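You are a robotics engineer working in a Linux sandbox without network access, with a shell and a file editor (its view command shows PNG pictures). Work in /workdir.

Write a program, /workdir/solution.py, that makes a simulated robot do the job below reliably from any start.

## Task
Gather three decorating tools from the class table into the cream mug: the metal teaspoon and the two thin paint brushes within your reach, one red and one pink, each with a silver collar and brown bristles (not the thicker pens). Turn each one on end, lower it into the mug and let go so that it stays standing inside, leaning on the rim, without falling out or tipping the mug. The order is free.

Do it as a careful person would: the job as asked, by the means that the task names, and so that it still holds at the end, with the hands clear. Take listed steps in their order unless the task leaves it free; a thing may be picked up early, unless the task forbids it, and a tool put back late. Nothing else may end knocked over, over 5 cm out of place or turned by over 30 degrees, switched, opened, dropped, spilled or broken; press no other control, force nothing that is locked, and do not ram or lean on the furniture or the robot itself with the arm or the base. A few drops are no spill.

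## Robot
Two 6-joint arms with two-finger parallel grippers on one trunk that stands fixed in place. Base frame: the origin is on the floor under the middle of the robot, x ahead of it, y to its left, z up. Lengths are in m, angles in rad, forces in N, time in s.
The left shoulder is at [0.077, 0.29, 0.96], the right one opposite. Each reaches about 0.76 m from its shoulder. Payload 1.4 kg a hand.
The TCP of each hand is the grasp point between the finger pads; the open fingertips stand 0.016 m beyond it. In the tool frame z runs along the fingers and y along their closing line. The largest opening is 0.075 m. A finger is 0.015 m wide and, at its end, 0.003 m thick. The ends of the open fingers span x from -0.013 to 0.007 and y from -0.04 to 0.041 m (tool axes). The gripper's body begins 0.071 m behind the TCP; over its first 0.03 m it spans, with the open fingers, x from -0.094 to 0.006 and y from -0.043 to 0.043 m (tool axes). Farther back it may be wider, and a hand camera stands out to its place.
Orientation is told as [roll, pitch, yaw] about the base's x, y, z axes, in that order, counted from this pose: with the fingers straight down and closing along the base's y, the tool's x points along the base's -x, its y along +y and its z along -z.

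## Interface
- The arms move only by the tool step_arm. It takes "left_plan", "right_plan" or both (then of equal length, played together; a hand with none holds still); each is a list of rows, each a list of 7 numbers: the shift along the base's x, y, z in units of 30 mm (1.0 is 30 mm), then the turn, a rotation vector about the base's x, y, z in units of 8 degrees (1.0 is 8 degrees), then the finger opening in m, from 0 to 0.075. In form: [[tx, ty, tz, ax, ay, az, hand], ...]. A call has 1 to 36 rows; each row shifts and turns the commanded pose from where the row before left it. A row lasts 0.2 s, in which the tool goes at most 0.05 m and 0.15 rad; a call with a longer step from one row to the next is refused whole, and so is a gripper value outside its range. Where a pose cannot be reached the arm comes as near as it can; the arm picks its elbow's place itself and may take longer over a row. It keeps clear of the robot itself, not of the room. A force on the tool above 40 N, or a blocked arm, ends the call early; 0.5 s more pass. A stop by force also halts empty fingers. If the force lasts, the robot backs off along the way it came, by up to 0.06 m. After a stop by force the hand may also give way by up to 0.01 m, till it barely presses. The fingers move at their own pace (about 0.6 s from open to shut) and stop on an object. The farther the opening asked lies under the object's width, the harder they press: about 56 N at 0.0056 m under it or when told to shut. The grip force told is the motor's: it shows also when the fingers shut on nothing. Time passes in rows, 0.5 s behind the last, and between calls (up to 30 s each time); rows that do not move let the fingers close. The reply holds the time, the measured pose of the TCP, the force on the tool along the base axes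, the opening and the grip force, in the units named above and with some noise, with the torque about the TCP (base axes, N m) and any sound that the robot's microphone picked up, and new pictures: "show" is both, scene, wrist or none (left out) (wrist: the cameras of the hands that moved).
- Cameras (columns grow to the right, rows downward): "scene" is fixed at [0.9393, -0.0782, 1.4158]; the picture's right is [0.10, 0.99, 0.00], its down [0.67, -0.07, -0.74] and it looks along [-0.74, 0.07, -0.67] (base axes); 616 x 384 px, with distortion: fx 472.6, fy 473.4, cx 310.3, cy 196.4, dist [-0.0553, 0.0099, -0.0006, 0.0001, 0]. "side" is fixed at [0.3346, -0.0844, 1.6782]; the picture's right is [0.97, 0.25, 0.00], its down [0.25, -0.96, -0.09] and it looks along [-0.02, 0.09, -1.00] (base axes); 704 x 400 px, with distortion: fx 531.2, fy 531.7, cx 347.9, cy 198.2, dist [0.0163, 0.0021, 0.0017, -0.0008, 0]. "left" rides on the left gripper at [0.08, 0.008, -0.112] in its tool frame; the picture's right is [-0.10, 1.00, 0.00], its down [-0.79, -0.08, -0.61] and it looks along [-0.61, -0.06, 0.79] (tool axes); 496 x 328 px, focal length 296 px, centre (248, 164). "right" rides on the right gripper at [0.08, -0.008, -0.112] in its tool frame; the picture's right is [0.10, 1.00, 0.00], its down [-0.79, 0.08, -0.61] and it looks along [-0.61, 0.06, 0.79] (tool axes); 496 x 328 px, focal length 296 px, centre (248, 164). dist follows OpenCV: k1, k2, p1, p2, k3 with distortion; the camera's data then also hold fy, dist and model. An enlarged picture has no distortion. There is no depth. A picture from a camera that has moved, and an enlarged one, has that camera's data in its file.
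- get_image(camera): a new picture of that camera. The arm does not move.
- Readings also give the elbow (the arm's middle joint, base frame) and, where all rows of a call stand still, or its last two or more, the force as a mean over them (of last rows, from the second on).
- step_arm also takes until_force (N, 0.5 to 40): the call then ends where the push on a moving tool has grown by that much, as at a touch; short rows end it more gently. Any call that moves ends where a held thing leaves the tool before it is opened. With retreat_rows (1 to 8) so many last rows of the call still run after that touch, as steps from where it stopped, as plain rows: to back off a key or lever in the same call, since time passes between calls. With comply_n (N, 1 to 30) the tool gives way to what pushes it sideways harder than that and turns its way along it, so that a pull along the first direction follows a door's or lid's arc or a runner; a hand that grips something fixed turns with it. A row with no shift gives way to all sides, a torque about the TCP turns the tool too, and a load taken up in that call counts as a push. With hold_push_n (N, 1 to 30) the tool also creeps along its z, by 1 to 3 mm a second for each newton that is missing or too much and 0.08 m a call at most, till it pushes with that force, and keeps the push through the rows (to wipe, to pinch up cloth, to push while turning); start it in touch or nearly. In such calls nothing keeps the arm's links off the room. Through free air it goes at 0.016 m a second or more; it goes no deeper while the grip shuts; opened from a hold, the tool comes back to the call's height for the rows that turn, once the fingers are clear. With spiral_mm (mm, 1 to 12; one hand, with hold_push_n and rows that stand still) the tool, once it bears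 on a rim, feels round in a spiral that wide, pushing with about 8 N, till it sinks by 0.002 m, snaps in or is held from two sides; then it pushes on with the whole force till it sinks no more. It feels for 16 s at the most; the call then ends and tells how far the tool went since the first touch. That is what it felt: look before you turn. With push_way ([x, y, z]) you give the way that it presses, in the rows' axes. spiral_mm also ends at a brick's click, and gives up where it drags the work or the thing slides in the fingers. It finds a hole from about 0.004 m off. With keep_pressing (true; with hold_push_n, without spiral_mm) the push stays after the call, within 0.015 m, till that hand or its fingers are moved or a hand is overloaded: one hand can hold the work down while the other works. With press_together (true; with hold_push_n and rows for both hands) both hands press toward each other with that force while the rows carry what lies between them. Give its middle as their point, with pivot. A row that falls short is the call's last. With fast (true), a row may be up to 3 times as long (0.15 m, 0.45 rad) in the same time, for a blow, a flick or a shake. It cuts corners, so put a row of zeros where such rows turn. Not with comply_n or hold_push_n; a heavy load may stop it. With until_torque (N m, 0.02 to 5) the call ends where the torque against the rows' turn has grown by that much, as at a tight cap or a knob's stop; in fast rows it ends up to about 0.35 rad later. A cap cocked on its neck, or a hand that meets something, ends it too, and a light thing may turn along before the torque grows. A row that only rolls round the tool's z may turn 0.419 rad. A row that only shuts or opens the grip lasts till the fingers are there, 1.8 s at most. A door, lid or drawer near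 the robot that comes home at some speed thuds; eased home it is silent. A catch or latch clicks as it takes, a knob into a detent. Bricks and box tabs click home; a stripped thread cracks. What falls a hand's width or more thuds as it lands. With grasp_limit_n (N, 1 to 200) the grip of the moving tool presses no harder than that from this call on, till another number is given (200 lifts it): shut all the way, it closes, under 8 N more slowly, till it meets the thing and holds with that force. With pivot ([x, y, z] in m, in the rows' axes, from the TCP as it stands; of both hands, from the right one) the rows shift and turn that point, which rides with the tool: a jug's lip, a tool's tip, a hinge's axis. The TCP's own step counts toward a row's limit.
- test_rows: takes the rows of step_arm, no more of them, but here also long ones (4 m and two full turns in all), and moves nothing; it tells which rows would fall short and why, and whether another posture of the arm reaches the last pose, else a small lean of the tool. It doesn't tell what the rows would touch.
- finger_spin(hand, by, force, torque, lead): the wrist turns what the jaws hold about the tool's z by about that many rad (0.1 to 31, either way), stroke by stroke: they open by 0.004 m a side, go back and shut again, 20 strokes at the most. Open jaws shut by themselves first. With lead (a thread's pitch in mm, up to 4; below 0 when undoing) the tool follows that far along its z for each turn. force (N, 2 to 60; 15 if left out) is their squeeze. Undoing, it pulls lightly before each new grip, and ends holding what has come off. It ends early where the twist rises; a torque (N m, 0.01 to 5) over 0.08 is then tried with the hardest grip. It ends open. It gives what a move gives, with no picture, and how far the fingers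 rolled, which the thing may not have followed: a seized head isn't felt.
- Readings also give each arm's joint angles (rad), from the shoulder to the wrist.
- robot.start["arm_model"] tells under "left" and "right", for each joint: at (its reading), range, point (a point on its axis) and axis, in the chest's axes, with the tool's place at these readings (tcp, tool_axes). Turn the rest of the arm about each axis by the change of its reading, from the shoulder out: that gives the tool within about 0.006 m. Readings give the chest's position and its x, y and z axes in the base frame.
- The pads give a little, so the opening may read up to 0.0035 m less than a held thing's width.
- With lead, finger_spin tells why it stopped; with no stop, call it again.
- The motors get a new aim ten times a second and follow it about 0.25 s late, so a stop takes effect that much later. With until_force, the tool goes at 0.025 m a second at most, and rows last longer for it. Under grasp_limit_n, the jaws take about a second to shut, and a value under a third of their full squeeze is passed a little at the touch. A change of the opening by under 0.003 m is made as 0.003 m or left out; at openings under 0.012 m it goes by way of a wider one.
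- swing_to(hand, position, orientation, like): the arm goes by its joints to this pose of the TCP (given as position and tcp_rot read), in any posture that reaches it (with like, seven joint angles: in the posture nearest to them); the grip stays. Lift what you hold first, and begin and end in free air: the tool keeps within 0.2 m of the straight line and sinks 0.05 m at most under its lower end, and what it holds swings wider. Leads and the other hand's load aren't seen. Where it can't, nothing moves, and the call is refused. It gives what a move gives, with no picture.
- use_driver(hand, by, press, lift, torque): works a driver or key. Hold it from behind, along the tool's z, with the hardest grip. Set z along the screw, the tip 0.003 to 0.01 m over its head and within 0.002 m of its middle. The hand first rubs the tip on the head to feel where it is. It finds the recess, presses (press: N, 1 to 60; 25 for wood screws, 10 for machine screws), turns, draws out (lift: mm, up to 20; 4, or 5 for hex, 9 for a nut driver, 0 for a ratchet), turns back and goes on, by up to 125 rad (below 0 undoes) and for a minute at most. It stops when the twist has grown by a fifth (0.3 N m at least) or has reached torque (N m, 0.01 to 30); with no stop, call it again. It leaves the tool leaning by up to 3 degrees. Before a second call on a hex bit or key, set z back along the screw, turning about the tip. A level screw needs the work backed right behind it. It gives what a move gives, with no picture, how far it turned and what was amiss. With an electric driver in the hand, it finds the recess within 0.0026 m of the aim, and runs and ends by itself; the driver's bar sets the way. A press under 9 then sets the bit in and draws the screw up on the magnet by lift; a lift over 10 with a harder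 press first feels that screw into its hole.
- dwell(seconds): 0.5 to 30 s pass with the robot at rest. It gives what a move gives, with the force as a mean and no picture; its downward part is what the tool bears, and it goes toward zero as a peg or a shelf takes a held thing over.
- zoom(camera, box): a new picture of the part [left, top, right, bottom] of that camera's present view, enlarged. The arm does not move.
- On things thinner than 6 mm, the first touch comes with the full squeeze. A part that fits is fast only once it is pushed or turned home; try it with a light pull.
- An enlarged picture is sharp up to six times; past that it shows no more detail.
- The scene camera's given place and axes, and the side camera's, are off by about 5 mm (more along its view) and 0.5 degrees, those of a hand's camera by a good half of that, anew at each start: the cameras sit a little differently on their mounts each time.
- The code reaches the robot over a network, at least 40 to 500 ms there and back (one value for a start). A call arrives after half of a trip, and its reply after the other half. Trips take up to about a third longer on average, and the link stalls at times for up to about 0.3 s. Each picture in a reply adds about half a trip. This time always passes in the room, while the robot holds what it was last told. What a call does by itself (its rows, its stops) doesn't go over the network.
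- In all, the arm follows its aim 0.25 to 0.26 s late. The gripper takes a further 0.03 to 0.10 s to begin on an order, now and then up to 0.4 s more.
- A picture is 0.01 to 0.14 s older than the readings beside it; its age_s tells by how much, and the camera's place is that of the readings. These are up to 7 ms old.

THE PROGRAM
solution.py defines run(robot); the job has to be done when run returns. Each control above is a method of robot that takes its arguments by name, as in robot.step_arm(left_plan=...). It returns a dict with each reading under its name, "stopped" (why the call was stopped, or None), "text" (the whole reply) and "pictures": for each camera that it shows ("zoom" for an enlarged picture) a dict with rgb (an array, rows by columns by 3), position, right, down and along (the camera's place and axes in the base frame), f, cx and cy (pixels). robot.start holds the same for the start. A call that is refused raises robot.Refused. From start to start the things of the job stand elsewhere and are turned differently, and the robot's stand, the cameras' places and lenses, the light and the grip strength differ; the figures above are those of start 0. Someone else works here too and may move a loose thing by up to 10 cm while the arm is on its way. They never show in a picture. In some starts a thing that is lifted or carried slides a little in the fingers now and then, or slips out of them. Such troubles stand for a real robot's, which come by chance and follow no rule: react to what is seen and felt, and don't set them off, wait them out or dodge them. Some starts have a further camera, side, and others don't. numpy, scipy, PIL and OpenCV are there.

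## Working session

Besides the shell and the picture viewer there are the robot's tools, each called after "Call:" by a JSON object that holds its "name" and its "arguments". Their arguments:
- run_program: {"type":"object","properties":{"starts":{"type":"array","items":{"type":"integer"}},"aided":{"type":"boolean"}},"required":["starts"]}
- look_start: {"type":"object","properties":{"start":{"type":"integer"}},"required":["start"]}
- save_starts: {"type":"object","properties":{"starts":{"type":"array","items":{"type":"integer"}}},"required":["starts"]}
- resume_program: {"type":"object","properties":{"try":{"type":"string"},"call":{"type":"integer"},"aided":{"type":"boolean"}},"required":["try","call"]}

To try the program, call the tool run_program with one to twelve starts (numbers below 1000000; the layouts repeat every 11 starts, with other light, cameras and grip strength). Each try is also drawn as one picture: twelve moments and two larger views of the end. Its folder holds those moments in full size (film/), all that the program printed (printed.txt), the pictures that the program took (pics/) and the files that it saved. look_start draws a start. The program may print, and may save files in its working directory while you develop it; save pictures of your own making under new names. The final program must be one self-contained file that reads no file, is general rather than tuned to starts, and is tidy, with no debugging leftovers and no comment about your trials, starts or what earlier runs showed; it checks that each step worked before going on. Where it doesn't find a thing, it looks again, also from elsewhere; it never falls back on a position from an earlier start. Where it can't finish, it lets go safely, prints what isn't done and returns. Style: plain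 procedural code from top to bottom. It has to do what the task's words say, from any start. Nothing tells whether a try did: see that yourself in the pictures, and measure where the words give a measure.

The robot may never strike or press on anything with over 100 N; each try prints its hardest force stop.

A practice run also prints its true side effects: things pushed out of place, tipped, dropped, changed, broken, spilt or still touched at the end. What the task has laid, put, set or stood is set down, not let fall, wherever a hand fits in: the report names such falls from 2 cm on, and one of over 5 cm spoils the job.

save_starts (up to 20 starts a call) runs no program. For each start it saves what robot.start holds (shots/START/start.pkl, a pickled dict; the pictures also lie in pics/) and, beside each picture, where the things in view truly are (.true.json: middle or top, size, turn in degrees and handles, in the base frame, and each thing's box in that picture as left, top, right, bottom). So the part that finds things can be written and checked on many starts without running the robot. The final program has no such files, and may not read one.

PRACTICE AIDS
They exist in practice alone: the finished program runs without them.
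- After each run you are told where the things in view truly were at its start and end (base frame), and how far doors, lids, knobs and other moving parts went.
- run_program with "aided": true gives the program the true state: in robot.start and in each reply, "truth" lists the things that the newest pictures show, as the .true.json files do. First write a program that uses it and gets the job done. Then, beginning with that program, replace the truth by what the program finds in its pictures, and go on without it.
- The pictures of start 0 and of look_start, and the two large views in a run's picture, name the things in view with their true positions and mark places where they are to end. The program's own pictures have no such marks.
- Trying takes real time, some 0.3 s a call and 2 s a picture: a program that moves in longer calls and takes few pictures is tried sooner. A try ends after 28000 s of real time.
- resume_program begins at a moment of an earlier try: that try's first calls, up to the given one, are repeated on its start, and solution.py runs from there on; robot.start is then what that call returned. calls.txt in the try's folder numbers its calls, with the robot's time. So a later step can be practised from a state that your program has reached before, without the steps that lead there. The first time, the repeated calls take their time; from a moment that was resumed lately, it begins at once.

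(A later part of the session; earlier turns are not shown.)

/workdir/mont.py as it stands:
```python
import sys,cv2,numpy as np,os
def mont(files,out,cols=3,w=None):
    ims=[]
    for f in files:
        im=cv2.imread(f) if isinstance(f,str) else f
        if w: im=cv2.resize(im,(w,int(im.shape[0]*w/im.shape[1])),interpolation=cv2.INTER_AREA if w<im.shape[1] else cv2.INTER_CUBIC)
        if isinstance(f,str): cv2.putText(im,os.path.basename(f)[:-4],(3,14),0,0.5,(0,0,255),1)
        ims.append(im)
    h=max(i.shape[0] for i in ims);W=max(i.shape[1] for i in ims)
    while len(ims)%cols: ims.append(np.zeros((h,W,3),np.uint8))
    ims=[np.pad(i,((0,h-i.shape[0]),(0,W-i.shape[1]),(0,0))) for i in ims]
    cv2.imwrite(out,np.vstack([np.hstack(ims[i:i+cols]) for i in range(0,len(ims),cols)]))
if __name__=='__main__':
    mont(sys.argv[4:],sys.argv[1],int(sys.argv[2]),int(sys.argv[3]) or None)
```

```bash
cd /workdir && ls && ls runs 2>/dev/null | tail -5
```

```text
ba.py
build.py
calls.py
dev
ends.py
feas.py
fit.py
geo.py
hp.py
kin.py
lay.py
mkbench.py
mont.py
pics
runs
shots
show.py
solution.py
src
start0
summ.py
t1.py
t10.py
t11.py
t12.py
t13.py
t14.py
t15.py
t16.py
t17.py
t18.py
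t19.py
t2.py
t20.py
t21.py
t22.py
t23.py
t24.py
t25.py
t26.py
t27.py
t28.py
t29.py
t3.py
t30.py
t31.py
t32.py
t33.py
t34.py
t35.py
t36.py
t37.py
t38.py
t39.py
t4.py
t40.py
t41.py
t42.py
t43.py
t44.py
t45.py
t46.py
t47.py
t48.py
t49.py
t5.py
t50.py
t51.py
t52.py
t53.py
t54.py
t55.py
t56.py
t57.py
t6.py
t7.py
t8.py
t8s.py
t9.py
tips.py
v
027_start73
027_start74
027_start75
027_start76
027_start78
```

```bash
cd /workdir && cat ends.py; cat t39.py; cat build.py; wc -l src/*.py
```

```text
# last hand picture and last scene zoom of the mug for unaided runs
import sys,glob,json,os,numpy as np,cv2
from mont import mont
MUG={0:(0.427,-0.038),1:(0.346,-0.035),2:(0.448,0.021),3:(0.504,0.002),4:(0.427,-0.043),5:(0.531,-0.014),6:(0.454,-0.161),7:(0.525,-0.045),8:(0.417,-0.061),9:(0.521,-0.108),10:(0.376,-0.188)}
out=[];S=int(os.environ.get('S',220))
def crop(f,m,half):
    j=json.load(open(f[:-3]+'json'));im=cv2.imread(f);d=np.r_[m,0.83]-j['position'];z=d@j['along']
    c=np.array([d@j['right'],d@j['down']])*j['f']/z+[j['cx'],j['cy']];h=j['f']*half/z
    room=min(c[0],c[1],im.shape[1]-c[0],im.shape[0]-c[1])/h
    k=S/2/h;return room,cv2.warpAffine(im,np.array([[k,0,S/2-c[0]*k],[0,k,S/2-c[1]*k]]),(S,S),flags=cv2.INTER_CUBIC)
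for run in sorted(p for a in sys.argv[1:] for p in glob.glob('runs/%s*'%a)):
    s=int(run.split('start')[1]);m=MUG[s%11];P=sorted(glob.glob(run+'/pics/*.png'),key=lambda p:int(os.path.basename(p).split('_')[0]))
    i=max(k for k,p in enumerate(P) if 'zoom' not in p)
    a=crop(P[i],m,0.075)[1];b=max((crop(p,m,0.085) for p in P[i+1:]),key=lambda x:x[0])[1]
    cv2.putText(a,str(s),(3,16),0,0.6,(0,0,255),2);out+=[a,b]
mont(out,'v/m.png',6)
# true end state: distance of each tool's shaft from the mug's axis at rim height (on the rim = ~30+), lean angle
exec(open('dev/lib.py').read())
def true_line(t,name,by_head):
    c=np.array(t['centre']);L=LENGTH[name]+0.001*(name!='teaspoon')
    if name=='teaspoon':
        el=np.radians(t['tilt']);el=min(el,np.pi-el);el=max(el,np.arcsin(min((c[2]-0.742)/0.07,1))-0.1)
    else: el=np.arcsin(min((c[2]-0.7395)/(L/2),1))
    r=np.cos(el)*heading(np.radians(t['yaw']))*(1 if by_head else -1)+np.sin(el)*UP
    return c-L/2*r,r
def job(run):
    log=pickle.load(open(f'runs/{run}/log.pkl','rb'));E=events(run);out=[];last={}
    for n,kw,r in log:
        for k in list(LENGTH)+['mug']:
            t=true_thing(r,k)
            if t: last[k]=t
    m=last['mug'];mc=np.array(m['centre'])-0.019*heading(np.radians(m['yaw']));st=E[-1]['standing']
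    fits={e['name']:e['found'] for e in E if e['tag']=='stand'}
    for name in st:
        t=last[name]
        if t['centre'][2]<0.77: continue
        f,r=true_line(t,name,st[name]['by_head']);at=lambda f,r:(f+r*(0.827-f[2])/r[2])
        g=fits[name][0];gf=g['foot']+np.r_[mc[:2],TABLE]
        out.append('%s r%2.0f l%2.0f (fit top%2.0f foot%2.0f)'%(name[:4],1000*norm((at(f,r)-mc)[:2]),np.degrees(np.arccos(r[2])),1000*norm((at(f,r)-at(gf,g['rise']))[:2]),1000*norm((f-gf)[:2])))
    return run[4:]+' '+' | '.join(out)
if __name__=='__main__':
  from multiprocessing import Pool
  print('\n'.join(Pool(2).map(job,sorted(os.path.basename(p) for a in sys.argv[1:] for p in glob.glob('runs/%s*'%a)))))
import sys,glob
src=''.join(open(f).read().rstrip('\n')+'\n\n\n' for f in sorted(glob.glob('src/*.py'))).rstrip('\n')+'\n'
for f in sys.argv[1:]: src+='\n\n'+open(f).read()
if len(sys.argv)>1: src+='\n\n'+open('dev/record.py').read()
open('solution.py','w').write(src)
compile(src,'solution.py','exec')
print(len(src.splitlines()),'lines')
  455 src/a_core.py
  336 src/b_vision.py
  298 src/c_plan.py
  171 src/d_act.py
  222 src/e_run.py
 1482 total
```

```bash
cd /workdir; python3 t39.py 027; python3 ends.py 027; python3 build.py; awk 'length>120' solution.py | wc -l; diff dev/backup/solution_024.py solution.py
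```

```text
start66 teas r32 l23 (fit top 2 foot 2) | red  r34 l35 (fit top 2 foot31) | pink r31 l34 (fit top 3 foot 2)
start67 teas r43 l34 (fit top13 foot24) | red  r36 l38 (fit top 2 foot 4) | pink r29 l36 (fit top 2 foot36)
start68 teas r31 l20 (fit top15 foot20) | red  r31 l35 (fit top 5 foot 5) | pink r32 l33 (fit top 2 foot 5)
start69 teas r40 l32 (fit top48 foot13) | red  r33 l37 (fit top 4 foot 7) | pink r31 l36 (fit top 4 foot 6)
start70 teas r40 l20 (fit top 4 foot16) | red  r31 l35 (fit top 2 foot 7) | pink r30 l36 (fit top 2 foot 1)
start71 teas r37 l31 (fit top 1 foot16) | red  r34 l37 (fit top 1 foot 1) | pink r33 l36 (fit top 1 foot 2)
start72 teas r32 l23 (fit top 2 foot 1) | red  r32 l37 (fit top 2 foot14) | pink r33 l36 (fit top 2 foot 2)
start73 teas r31 l20 (fit top 3 foot 4) | red  r33 l37 (fit top 3 foot 1) | pink r32 l15 (fit top 2 foot 1)
start74 teas r31 l19 (fit top 8 foot 9) | red  r30 l35 (fit top 4 foot 3) | pink r30 l36 (fit top 5 foot40)
start75 teas r38 l31 (fit top 7 foot 9) | red  r32 l35 (fit top 2 foot 5) | pink r31 l36 (fit top 2 foot 4)
start76 teas r33 l19 (fit top18 foot 3) | red  r34 l37 (fit top 2 foot 5) | pink r30 l36 (fit top 3 foot 2)
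start78 teas r41 l33 (fit top47 foot35) | red  r36 l38 (fit top 3 foot 8) | pink r29 l36 (fit top 1 foot 6)
1490 lines
0
1102c1102
< SURE = {"teaspoon": {"lying": 0.39, "again": 0.23, "close": 0.1, "held": 0.13, "standing": 0.08},
---
> SURE = {"teaspoon": {"lying": 0.39, "again": 0.23, "close": 0.3, "held": 0.13, "standing": 0.08},
1272c1272
< ATTEMPTS, SEARCHES = 6, 3
---
> ATTEMPTS, SEARCHES = 9, 3
1297c1297,1300
<     """Bring the open fingers just over the tool, correcting its place from above and from close by."""
---
>     """Bring the open fingers just over the tool, correcting its place from above and from close by.
> 
>     If the close look leaves doubt, the hand goes up again to see whether the tool has been moved.
>     """
1299c1302
<     for _ in range(2):
---
>     for sure in (SURE[name]["close"], SURE[name]["close"] / 2):
1317c1320
<         if score >= SURE[name]["close"]:
---
>         if score >= sure:
```

View /workdir/v/m.png

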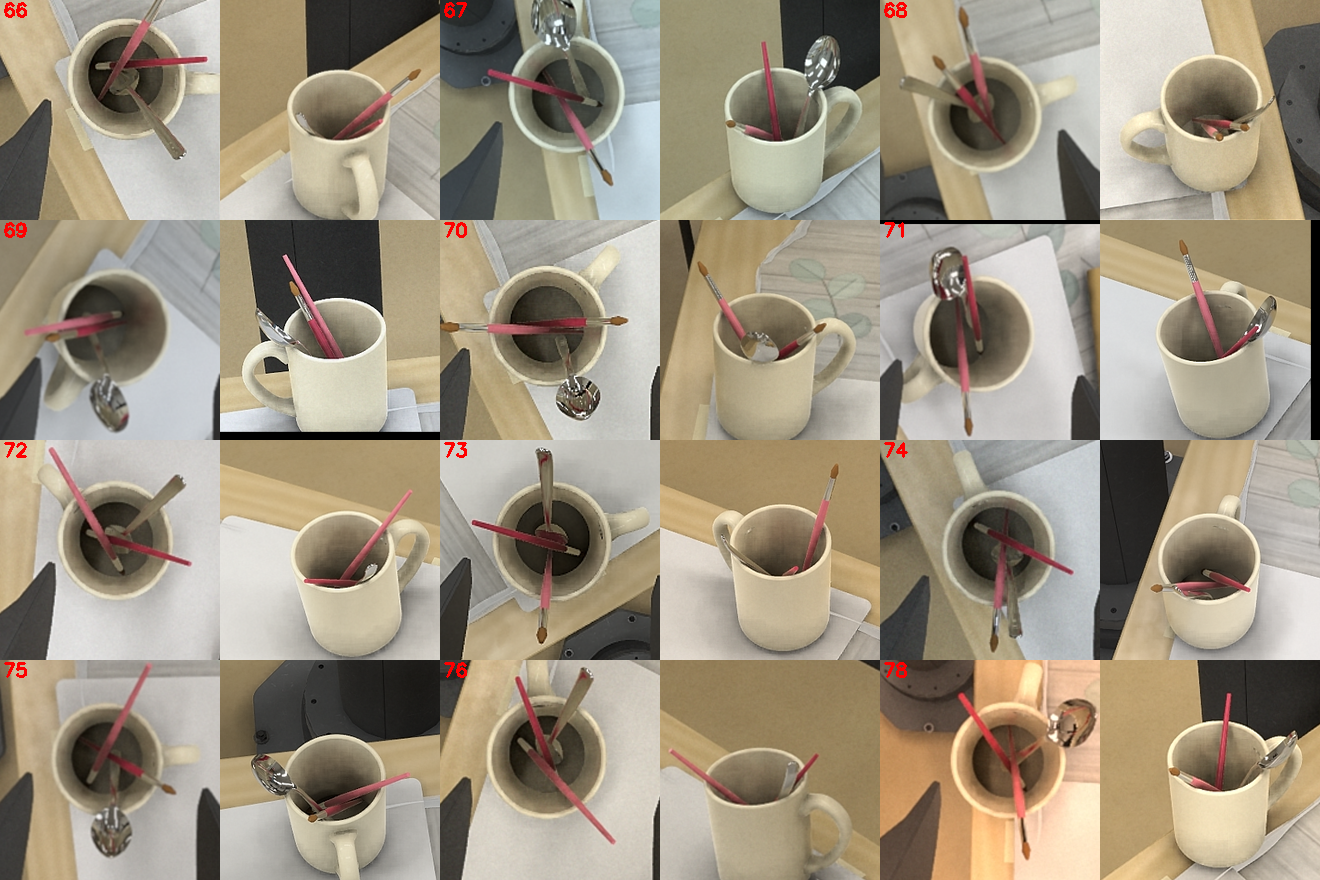

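```bash
cd /workdir && sed -n 1095,1490p solution.py
```

```text
# ------------------------------------------------------------------ looking

WORK_AREA = np.stack(grid([0.16, 0.82], [-0.5, 0.5], [TABLE, TABLE + 0.1]), -1)
WORK_MIDDLE = np.array([0.5, 0.0, TABLE])
SURE_OF_MUG, LIKE_THE_MUG = 0.56, 0.43
SHIFTED, SAME_PLACE = 0.012, 0.024
SURE = {"teaspoon": {"lying": 0.39, "again": 0.23, "close": 0.3, "held": 0.13, "standing": 0.08},
        "red brush": {"lying": 0.66, "again": 0.4, "close": 0.32, "held": 0.3, "standing": 0.13},
        "pink brush": {"lying": 0.66, "again": 0.4, "close": 0.32, "held": 0.3, "standing": 0.13}}


def park(rig, hand):
    goal = parking_place(rig, hand)
    rig["opening"][hand] = WIDE_OPEN
    for _ in range(2):
        if np.abs(true_joints(rig, hand) - goal).max() > 0.2:
            follow(rig, hand, route(rig, hand, goal), 0.045)


def travel(rig, hand, goal, load=None):
    """Take one arm to the goal with the other one out of its way; gives the reason for a stop, or None."""
    park(rig, "left" if hand == "right" else "right")
    return follow(rig, hand, route(rig, hand, goal, load), 0.045 if load is None else 0.035)


def look_at(rig, hand, spot, roll=None):
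    """Take a hand picture of a spot from above; None if the arm cannot get there."""
    goal = viewpoint(rig, hand, spot, roll)
    if goal is None or travel(rig, hand, goal):
        return None
    return hand_view(rig, hand)


def nearer_hand(rig, spot):
    return min(rig["hands"], key=lambda hand: norm(spot - shoulder(hand)))


def registered(rig, view):
    return register(rig, view) or calibrated(rig, view)


def patterned_spots(rig, hand):
    """Places on the table with much pattern that the hand's camera can look at, best first."""
    view = calibrated(rig, rig["survey"])
    points = plane_points(WORK_MIDDLE, 0.45, 0.0015, TABLE)
    pattern, _ = texture(view, points)
    light = sample(view, balanced(view), points)[0].min(2) > -0.45
    worth = blur(np.minimum(np.abs(pattern), 0.4) * light, 35)[::20, ::20].ravel()
    spots = points[::20, ::20].reshape(-1, 3)
    worth *= soft(norm(spots - shoulder(hand)), 0.85, 0.55) * soft(norm(spots - WORK_MIDDLE), 0.6, 0.2)
    chosen = []
    for _ in range(3):
        chosen.append(spots[worth.argmax()])
        worth *= norm(spots - chosen[-1]) > 0.1
    return chosen


def calibrate(rig, hand):
    """Register hand pictures taken with the wrist rolled three ways; tells whether enough of them fitted."""
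    views, fitted = [], 0
    spots = patterned_spots(rig, hand)
    for spot, roll in zip(2 * spots, [-1.5, 0, 1.5, 0.7, -0.7, 0]):
        view = look_at(rig, hand, spot, roll)
        if view is not None:
            views.append(view)
            fitted += register(rig, view, coarse=True) is not None
        if fitted == 3:
            break
    park(rig, hand)
    if fitted < 2:
        return False
    rig["cast"][hand] = colour_cast(views)
    return register_fingertips(rig, views)


def search(rig, find, sure, near, place_of):
    """Try a finder on hand pictures all over the table, from a likely place outward; a glimpse gets a second look."""
    for spot in [near] + sorted(SEARCH_SPOTS, key=lambda place: norm(place - near)):
        for _ in range(2):
            view = look_at(rig, nearer_hand(rig, spot), spot)
            found, score = (None, 0) if view is None else find(registered(rig, view), spot, 0.2)
            if score >= sure:
                return found
            if score < sure / 2:
                break
            spot = place_of(found)
    return None


def search_mug(rig):
    """Look for the mug with the hands' cameras, first where it is thought to be; tells whether it was found."""
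    mug = search(rig, find_mug, SURE_OF_MUG, WORK_MIDDLE if rig["mug"] is None else rig["mug"], np.array)
    if mug is not None:
        rig["mug"] = mug
    return mug is not None


def track_mug(rig, view):
    """Find the mug near its last place; gives how far it has moved, or None if the view does not show it."""
    mug, score = find_mug(view, rig["mug"], 0.13)
    if score < LIKE_THE_MUG or (score < SURE_OF_MUG and norm(mug - rig["mug"]) > SHIFTED):
        return None
    moved, rig["mug"] = norm(mug - rig["mug"]), mug
    return moved


def picture_table(rig):
    for hand in SIDE:
        park(rig, hand)
    rig["survey"] = scene_view(rig, WORK_AREA)
    rig["cast"]["scene"] = colour_cast([rig["survey"]])


def survey(rig):
    """Picture the table with the arms out of the way and find the mug again; tells whether it was found."""
    picture_table(rig)
    return track_mug(rig, rig["survey"]) is not None or search_mug(rig)


def get_ready(rig):
    """Calibrate the cameras and make sure of the mug from above; says what went wrong, or gives None."""
    picture_table(rig)
    mug, score = find_mug(rig["survey"], WORK_MIDDLE, 0.55)
    if score >= LIKE_THE_MUG:
        rig["mug"] = mug
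    rig["hands"] = [hand for hand in SIDE if calibrate(rig, hand)]
    if not rig["hands"]:
        return "the cameras could not be matched with each other"
    return None if search_mug(rig) and survey(rig) else "the mug was not found"


def find_on_table(rig, name, view, centre, half):
    """Like find_lying, but blind to the mug and to what stands in it."""
    body = [rig["mug"] + MUG_OUTER * AROUND + height * UP for height in (0, MUG_RIM - TABLE)]
    return find_lying(without(view, np.vstack(body + [standing_points(rig, MUG_RIM)])), name, centre, half)


def seen_lying(rig, name):
    """The tool's pose on the table as the survey shows it, or None. Places where a hand has missed it do not count."""
    pose, score = find_on_table(rig, name, rig["survey"], WORK_MIDDLE, 0.55)
    if score < SURE[name]["lying"] or any(norm(pose["tail"] - tail) < SAME_PLACE for tail in rig["missed"][name]):
        return None
    return pose


def locate(rig, name, near):
    """A lying tool's pose from the scene camera or else from the hands' cameras; None if it is found nowhere."""
    return (seen_lying(rig, name)
            or search(rig, partial(find_on_table, rig, name), SURE[name]["lying"], near, partial(middle_of, name)))


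def watch_mug(rig):
    """Picture the mug and the space over it. Gives the view and how far the mug has moved, None if it is not seen."""
    view = scene_view(rig, rig["mug"] + np.stack(grid([-0.12, 0.12], [-0.12, 0.12], [0.09, 0.26]), -1))
    return view, track_mug(rig, view)


def check_mug(rig):
    """Look into the mug from above and from the side, and note which tools stand in it and how they lean."""
    above = look_at(rig, nearer_hand(rig, rig["mug"]), rig["mug"] + (MUG_RIM - TABLE) * UP)
    if not survey(rig):
        return
    views, mugs = [rig["survey"]], [rig["mug"]]
    if above is not None:
        mug, score = find_mug(above, rig["mug"], 0.03)
        if score >= SURE_OF_MUG:
            views, mugs = views + [above], mugs + [mug]
    for name, expected in rig["standing"].items():
        tool, score = find_standing(views, mugs, name, expected)
        seen = score >= SURE[name]["standing"] and seen_lying(rig, name) is None
        rig["standing"][name] = dict(tool if seen else expected, seen=seen)


# ------------------------------------------------------------------ handling
# Each step gives None when it has worked, or else says what went wrong.

ATTEMPTS, SEARCHES = 9, 3
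NOT_FOUND = "it was not found on the table"


def move(rig, hand, places, axes, pace, **options):
    """Move through places with the hand's axes kept, then take out what the soft joints fell short."""
    waypoints = [nearest_joints(hand, place, axes) for place in places]
    return follow(rig, hand, waypoints, pace, **options) or follow(rig, hand, waypoints[-1:], 0.01)


def over(position, *heights):
    return position + np.array(heights)[:, None] * UP


def holding(rig, hand):
    return rig["opening"][hand] == 0 and rig["reply"][hand + "_opening"] > 0.0002


def carry(rig, pick, place, axes):
    """Take the hand to a pose, keeping the held tool clear of the things on the table."""
    load = pick["grip"]["foot"] + np.linspace(0, LENGTH[pick["name"]], 5)[:, None] * pick["grip"]["rise"]
    return travel(rig, pick["hand"], nearest_joints(pick["hand"], place, axes), load)


def aim(rig, pick):
    """Bring the open fingers just over the tool, correcting its place from above and from close by.

    If the close look leaves doubt, the hand goes up again to see whether the tool has been moved.
    """
    name, hand, sighted = pick["name"], pick["hand"], pick["tail"]
    for sure in (SURE[name]["close"], SURE[name]["close"] / 2):
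        axes = pick_pose(pick)[1]
        rig["opening"][hand] = WIDE_OPEN
        if travel(rig, hand, nearest_joints(hand, hover_place(pick, axes), axes)):
            return "the way to it was blocked"
        pose, score = refind_lying(registered(rig, hand_view(rig, hand)), name, pick["tail"], pick["way"])
        if score < SURE[name]["again"]:
            rig["missed"][name].append(sighted)
            return "it no longer lay where it had been seen"
        # The slanting view tells the place along the tool less well than the place across it.
        pick.update(pose, tail=pose["tail"] + (pick["tail"] - pose["tail"]) @ pose["way"] / 2 * pose["way"])
        position, axes, _ = pick_pose(pick)
        if joint_room(joints_for(hand, position, axes)) < 0.01:
            return "it lay just out of reach"
        rig["opening"][hand] = HOLDS[pick["hold"]]["open"]
        if move(rig, hand, over(position, 0.04, 0.018), axes, 0.025):
            return "the way down to it was blocked"
        close, score = refind_lying(hand_view(rig, hand), name, pick["tail"], pick["way"])
        if score >= sure:
            before, now = ((seen["tail"] - position) @ np.cross(UP, seen["way"]) for seen in (pose, close))
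            pick["tail"] = pick["tail"] + np.clip(now - before, -0.006, 0.006) * np.cross(UP, pose["way"])
            break
    return None


def pinch(rig, pick):
    """Feel for the table with the fingertips, close them on the tool and lift it."""
    hand, hold = pick["hand"], HOLDS[pick["hold"]]
    position, axes, pick["grip"] = pick_pose(pick)
    stop = follow(rig, hand, [nearest_joints(hand, position + 0.004 * UP, axes)], 0.005)
    for opening, then in ((hold["open"], hold["near"]), (hold["near"], 0.0)):
        ease_off = [[0, 0, 0.004 / ROW_SHIFT, 0, 0, 0, opening], still(opening), still(opening)]
        stop = (stop or step(rig, hand, [still(opening)] * 5, hold_push_n=3, push_way=[0, 0, -1])
                or step(rig, hand, ease_off) or set_opening(rig, hand, then))
    if stop or not hold["widths"][0] < rig["reply"][hand + "_opening"] < hold["widths"][1]:
        set_opening(rig, hand, hold["open"])
        return "the fingers did not close squarely on it"
    follow(rig, hand, [nearest_joints(hand, place, axes) for place in over(position, 0.04, 0.09)], 0.02)
    return None if holding(rig, hand) else "it slipped out as it was lifted"


def watch_grip(rig, pick, view):
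    """Correct the grip from a scene view of the held tool, unless it is seen end on; gives how far its foot slid."""
    name, hand = pick["name"], pick["hand"]
    position, axes = tool_pose(hand, true_joints(rig, hand))
    if side_on(view["at"], position, axes @ pick["grip"]["rise"]) < 0.2:
        return 0.0
    opening = rig["reply"][hand + "_opening"]
    grip, score = find_held(view, rig["survey"], name, pick["grip"], (position, axes), opening, rig["mug"])
    if score < SURE[name]["held"]:
        return 0.0
    slid, pick["grip"] = norm(grip["foot"] - pick["grip"]["foot"]), grip
    return slid


def expect_in_mug(rig, pick):
    """Note that the tool may now stand in the mug, leaning the way that it was held."""
    lean = tool_pose(pick["hand"], true_joints(rig, pick["hand"]))[1] @ pick["grip"]["rise"]
    toward = np.arctan2(lean[1:2], lean[:1])
    feet, rises = leaning(-0.02 * heading(toward)[:, :2], toward, 0.031)
    rig["standing"][pick["name"]] = {"foot": feet[0], "rise": rises[0], "by_head": pick["by_head"], "seen": False}


def lower_into_mug(rig, pick):
    """Turn the held tool on end over the mug and lower it in by stages; start again if the mug or the grip shifts."""
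    name, hand = pick["name"], pick["hand"]
    for _ in range(5):
        cost, axes, shift = plan_release(rig, hand, name, pick["grip"])
        if cost > TOO_COSTLY:
            return "the mug could not be reached with it"
        passed = []
        for height in (mug_top(rig) + 0.03, MUG_RIM + 0.01, MUG_RIM - 0.035, MUG_FLOOR + DROP):
            place = insertion(rig, pick["grip"], axes[None], shift, [height])[0][0, 0]
            if passed:
                stop = move(rig, hand, [place], axes, 0.015, until_force=18)
            else:
                stop = carry(rig, pick, place, axes) or move(rig, hand, [place], axes, 0.01)
            passed.append(place)
            if not holding(rig, hand):
                expect_in_mug(rig, pick)
                return None if height < MUG_RIM else "it slipped out on the way to the mug"
            short = tool_pose(hand, true_joints(rig, hand))[0][2] - place[2]
            if stop and (short > 0.015 or len(passed) == 1):
                break
            view, moved = watch_mug(rig)
            if moved is None and len(passed) == 1 and not pick["unseen"]:
                pick["unseen"] = True
                return "the mug was not in sight"
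            if (moved or 0) > SHIFTED or (height > MUG_RIM and watch_grip(rig, pick, view) > 2 * SHIFTED):
                break
        else:
            return None
        if len(passed) > 1:
            move(rig, hand, passed[-2::-1], axes, 0.015)
    return "it could not be lowered into the mug"


def let_go(rig, pick):
    """Open the fingers in the mug and draw them back from the tool, which falls over against the rim."""
    hand = pick["hand"]
    position, axes = tool_pose(hand, true_joints(rig, hand))
    set_opening(rig, hand, HOLDS[pick["hold"]]["open"])
    way_out = over(position - 0.03 * axes[:, 2], 0.015, 0.08)
    follow(rig, hand, [nearest_joints(hand, place, axes) for place in way_out], 0.02)
    expect_in_mug(rig, pick)
    rig["opening"][hand] = WIDE_OPEN


def put_back(rig, pick):
    """Lay the held tool down at the pick's place."""
    hand = pick["hand"]
    position, axes, _ = pick_pose(pick)
    for _ in range(3):
        stop = carry(rig, pick, position + 0.09 * UP, axes)
        if not holding(rig, hand):
            return
        if not stop:
            break
    move(rig, hand, over(position, 0.04, 0.006), axes, 0.015)
    set_opening(rig, hand, HOLDS[pick["hold"]]["open"])


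def withdraw(rig, pick):
    """Lift the empty fingers straight off the table."""
    hand = pick["hand"]
    position, axes = tool_pose(hand, true_joints(rig, hand))
    rig["opening"][hand] = HOLDS[pick["hold"]]["open"]
    if position[2] < CLUTTER_TOP:
        follow(rig, hand, [nearest_joints(hand, position + 0.07 * UP, axes)], 0.025)


def gather(rig, name, earlier):
    """One attempt to find a tool and stand it in the mug; earlier holds the picks of the attempts before."""
    pose = locate(rig, name, earlier[-1]["tail"] if earlier else WORK_MIDDLE)
    if pose is None:
        return NOT_FOUND
    failed = [before for before in earlier if "grip" in before or norm(before["tail"] - pose["tail"]) < SAME_PLACE]
    pick = plan_pick(rig, name, pose, [(before["hand"], before["hold"]) for before in failed])
    if pick is None:
        return "no hand can take it to the mug from where it lies"
    pick["unseen"] = any(before["unseen"] for before in earlier)
    earlier.append(pick)
    trouble = aim(rig, pick)
    if trouble is None:
        rig["standing"].pop(name, None)
        trouble = pinch(rig, pick)
    if trouble is None and "laid" in pick:
        pick.update(pick["laid"])
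        trouble = "it had to be laid down nearer first"
    trouble = trouble or lower_into_mug(rig, pick)
    if trouble is None:
        let_go(rig, pick)
        return None
    if holding(rig, pick["hand"]):
        put_back(rig, pick)
    withdraw(rig, pick)
    return trouble


def gather_all(rig):
    """Take the tools in turn, each for a few attempts at a time; says what is left undone."""
    picks, troubles = {name: [] for name in LENGTH}, {name: [] for name in LENGTH}
    while True:
        waiting = [name for name in LENGTH if not rig["standing"].get(name, {}).get("seen")]
        worth_trying = [name for name in waiting
                        if len(troubles[name]) < ATTEMPTS and troubles[name].count(NOT_FOUND) < SEARCHES]
        if not worth_trying:
            return [f"the {name} is not seen standing in the mug: {troubles[name][-1]}" for name in waiting]
        name = min(worth_trying, key=lambda tool: len(troubles[tool]) // 3)
        trouble = gather(rig, name, picks[name])
        troubles[name].append(trouble or "it was let go there")
        if trouble:
            print(f"The {name}: {trouble}.")
        if trouble in (None, NOT_FOUND) and name in rig["standing"]:
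            check_mug(rig)
        else:
            survey(rig)


def run(robot):
    rig = make_rig(robot)
    trouble = get_ready(rig)
    undone = [f"nothing was gathered, because {trouble}"] if trouble else gather_all(rig)
    for hand in SIDE:
        park(rig, hand)
    for part in undone:
        print(f"Not done: {part}.")
    if not undone:
        print("The teaspoon and both brushes stand in the mug.")
```

```bash
cd /workdir && grep -n -i -E "open\(|pickle|truth|imwrite|np\.save|np\.load|trial|start [0-9]|layout|debug|TODO|trace|#" solution.py | head -50; sed -n 1,60p solution.py
```

```text
19:# ---------------------------------------------------------------- geometry
48:# -------------------------------------------------------------- kinematics
49:# Both arms are described by the same six angles: swing, shoulder, elbow, wrist pitch,
50:# wrist yaw and roll. All functions take batches.
113:# ----------------------------------------------------------------- cameras
114:# A view is a picture with its camera's calibrated place ("at") and axes.
158:# ---------------------------------------------------------- the hand's shape
159:# In the tool frame. The fingers are wedges: straight on the camera's side, sloping on the other.
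206:# ------------------------------------------------------------- calibration
207:# The motors' angles and the cameras' mounts are all a little off. One error vector holds
208:# the scene camera's turn and shift and, for each arm, six joint offsets and its camera's
209:# turn and shift. Each hand picture of the table is matched with the scene camera's and refines it.
412:# ------------------------------------------------------------------ motion
458:# ----------------------------------------------------------- seeing the tools
459:# A tool's pose is the place of its tail end, the way from there to its head, and where its hollow side faces ("up").
655:# ------------------------------------------------------------- seeing the mug
695:# ------------------------------------------- seeing tools in the hand and the mug
796:# ---------------------------------------------------------------- planning
797:# A tool is taken near one end, with the rest of it under the sloping side of the fingers,
798:# so that it hangs down when the hand comes to the mug from the side. A grip tells where
799:# the tool lies in the hand: its free end ("foot") and the way from there to its other end ("rise").
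808:# Where a tool may be pinched: the distance from its tail (from its head if negative), the fingers'
809:# openings on the way down and just before they close, the widths that a good grip reads, and how far
810:# the hand may be rolled before its higher finger passes over the tool.
1096:# ------------------------------------------------------------------ looking
1269:# ------------------------------------------------------------------ handling
1270:# Each step gives None when it has worked, or else says what went wrong.
1311:        # The slanting view tells the place along the tool less well than the place across it.
"""Stand the teaspoon and the two thin paint brushes in the cream mug.

The hands' cameras are first matched with the scene camera. Then each tool is found, pinched near one end,
turned on end over the mug, lowered to its floor and let go so that it tips against the rim. Every step is
checked in pictures or readings, and a step that has failed is tried again from a fresh look at the table.
"""
from functools import partial

import cv2
import numpy as np
from scipy.optimize import least_squares
from scipy.spatial.transform import Rotation

TABLE = 0.73
UP = np.array([0.0, 0.0, 1.0])
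SIDE = {"left": 1, "right": -1}


# ---------------------------------------------------------------- geometry

def turn(vector):
    return Rotation.from_rotvec(vector).as_matrix()


def heading(angle):
    return np.stack([np.cos(angle), np.sin(angle), 0.0 * angle], -1)


def norm(vector):
    return np.linalg.norm(vector, axis=-1)


def grid(*values):
    """All combinations of the given values, one flat array for each."""
    return [a.ravel() for a in np.meshgrid(*values, indexing="ij")]


def both_ways(extent, count):
    return np.linspace(-extent, extent, count)


def hand_axes(yaw, tilt, roll):
    """Tool axes that look along yaw, with the fingers tilted forward and rolled sideways."""
    angles = np.stack(np.broadcast_arrays(-tilt, roll, yaw), -1)
    return Rotation.from_euler("yxz", angles).as_matrix() @ np.diag([-1.0, 1.0, -1.0])


# -------------------------------------------------------------- kinematics
# Both arms are described by the same six angles: swing, shoulder, elbow, wrist pitch,
# wrist yaw and roll. All functions take batches.

UPPER_ARM, FOREARM, FOREARM_BEND, WRIST_LINK, SHOULDER_OUT = 0.264, 0.2522, 0.2408, 0.0739, 0.02
WRIST_TO_TCP = np.array([0.044, 0.0, 0.1665])
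JOINT_LOW = np.radians([-100, -60, 24, -76, 14, -111])
JOINT_HIGH = np.radians([100, 105, 150, 76, 166, 111])
LOW_WEIGHT = np.array([1, 1, 0.2, 1, 1, 1])


def shoulder(hand):
    return np.array([0.06, 0.3 * SIDE[hand], 0.96])
```

```bash
cd /workdir && cp solution.py dev/backup/solution_028.py && cp -r src dev/backup/src_028 && md5sum solution.py
```

```text
65690486ec7af4e7e2b13ee15ecfdb7c  solution.py
```

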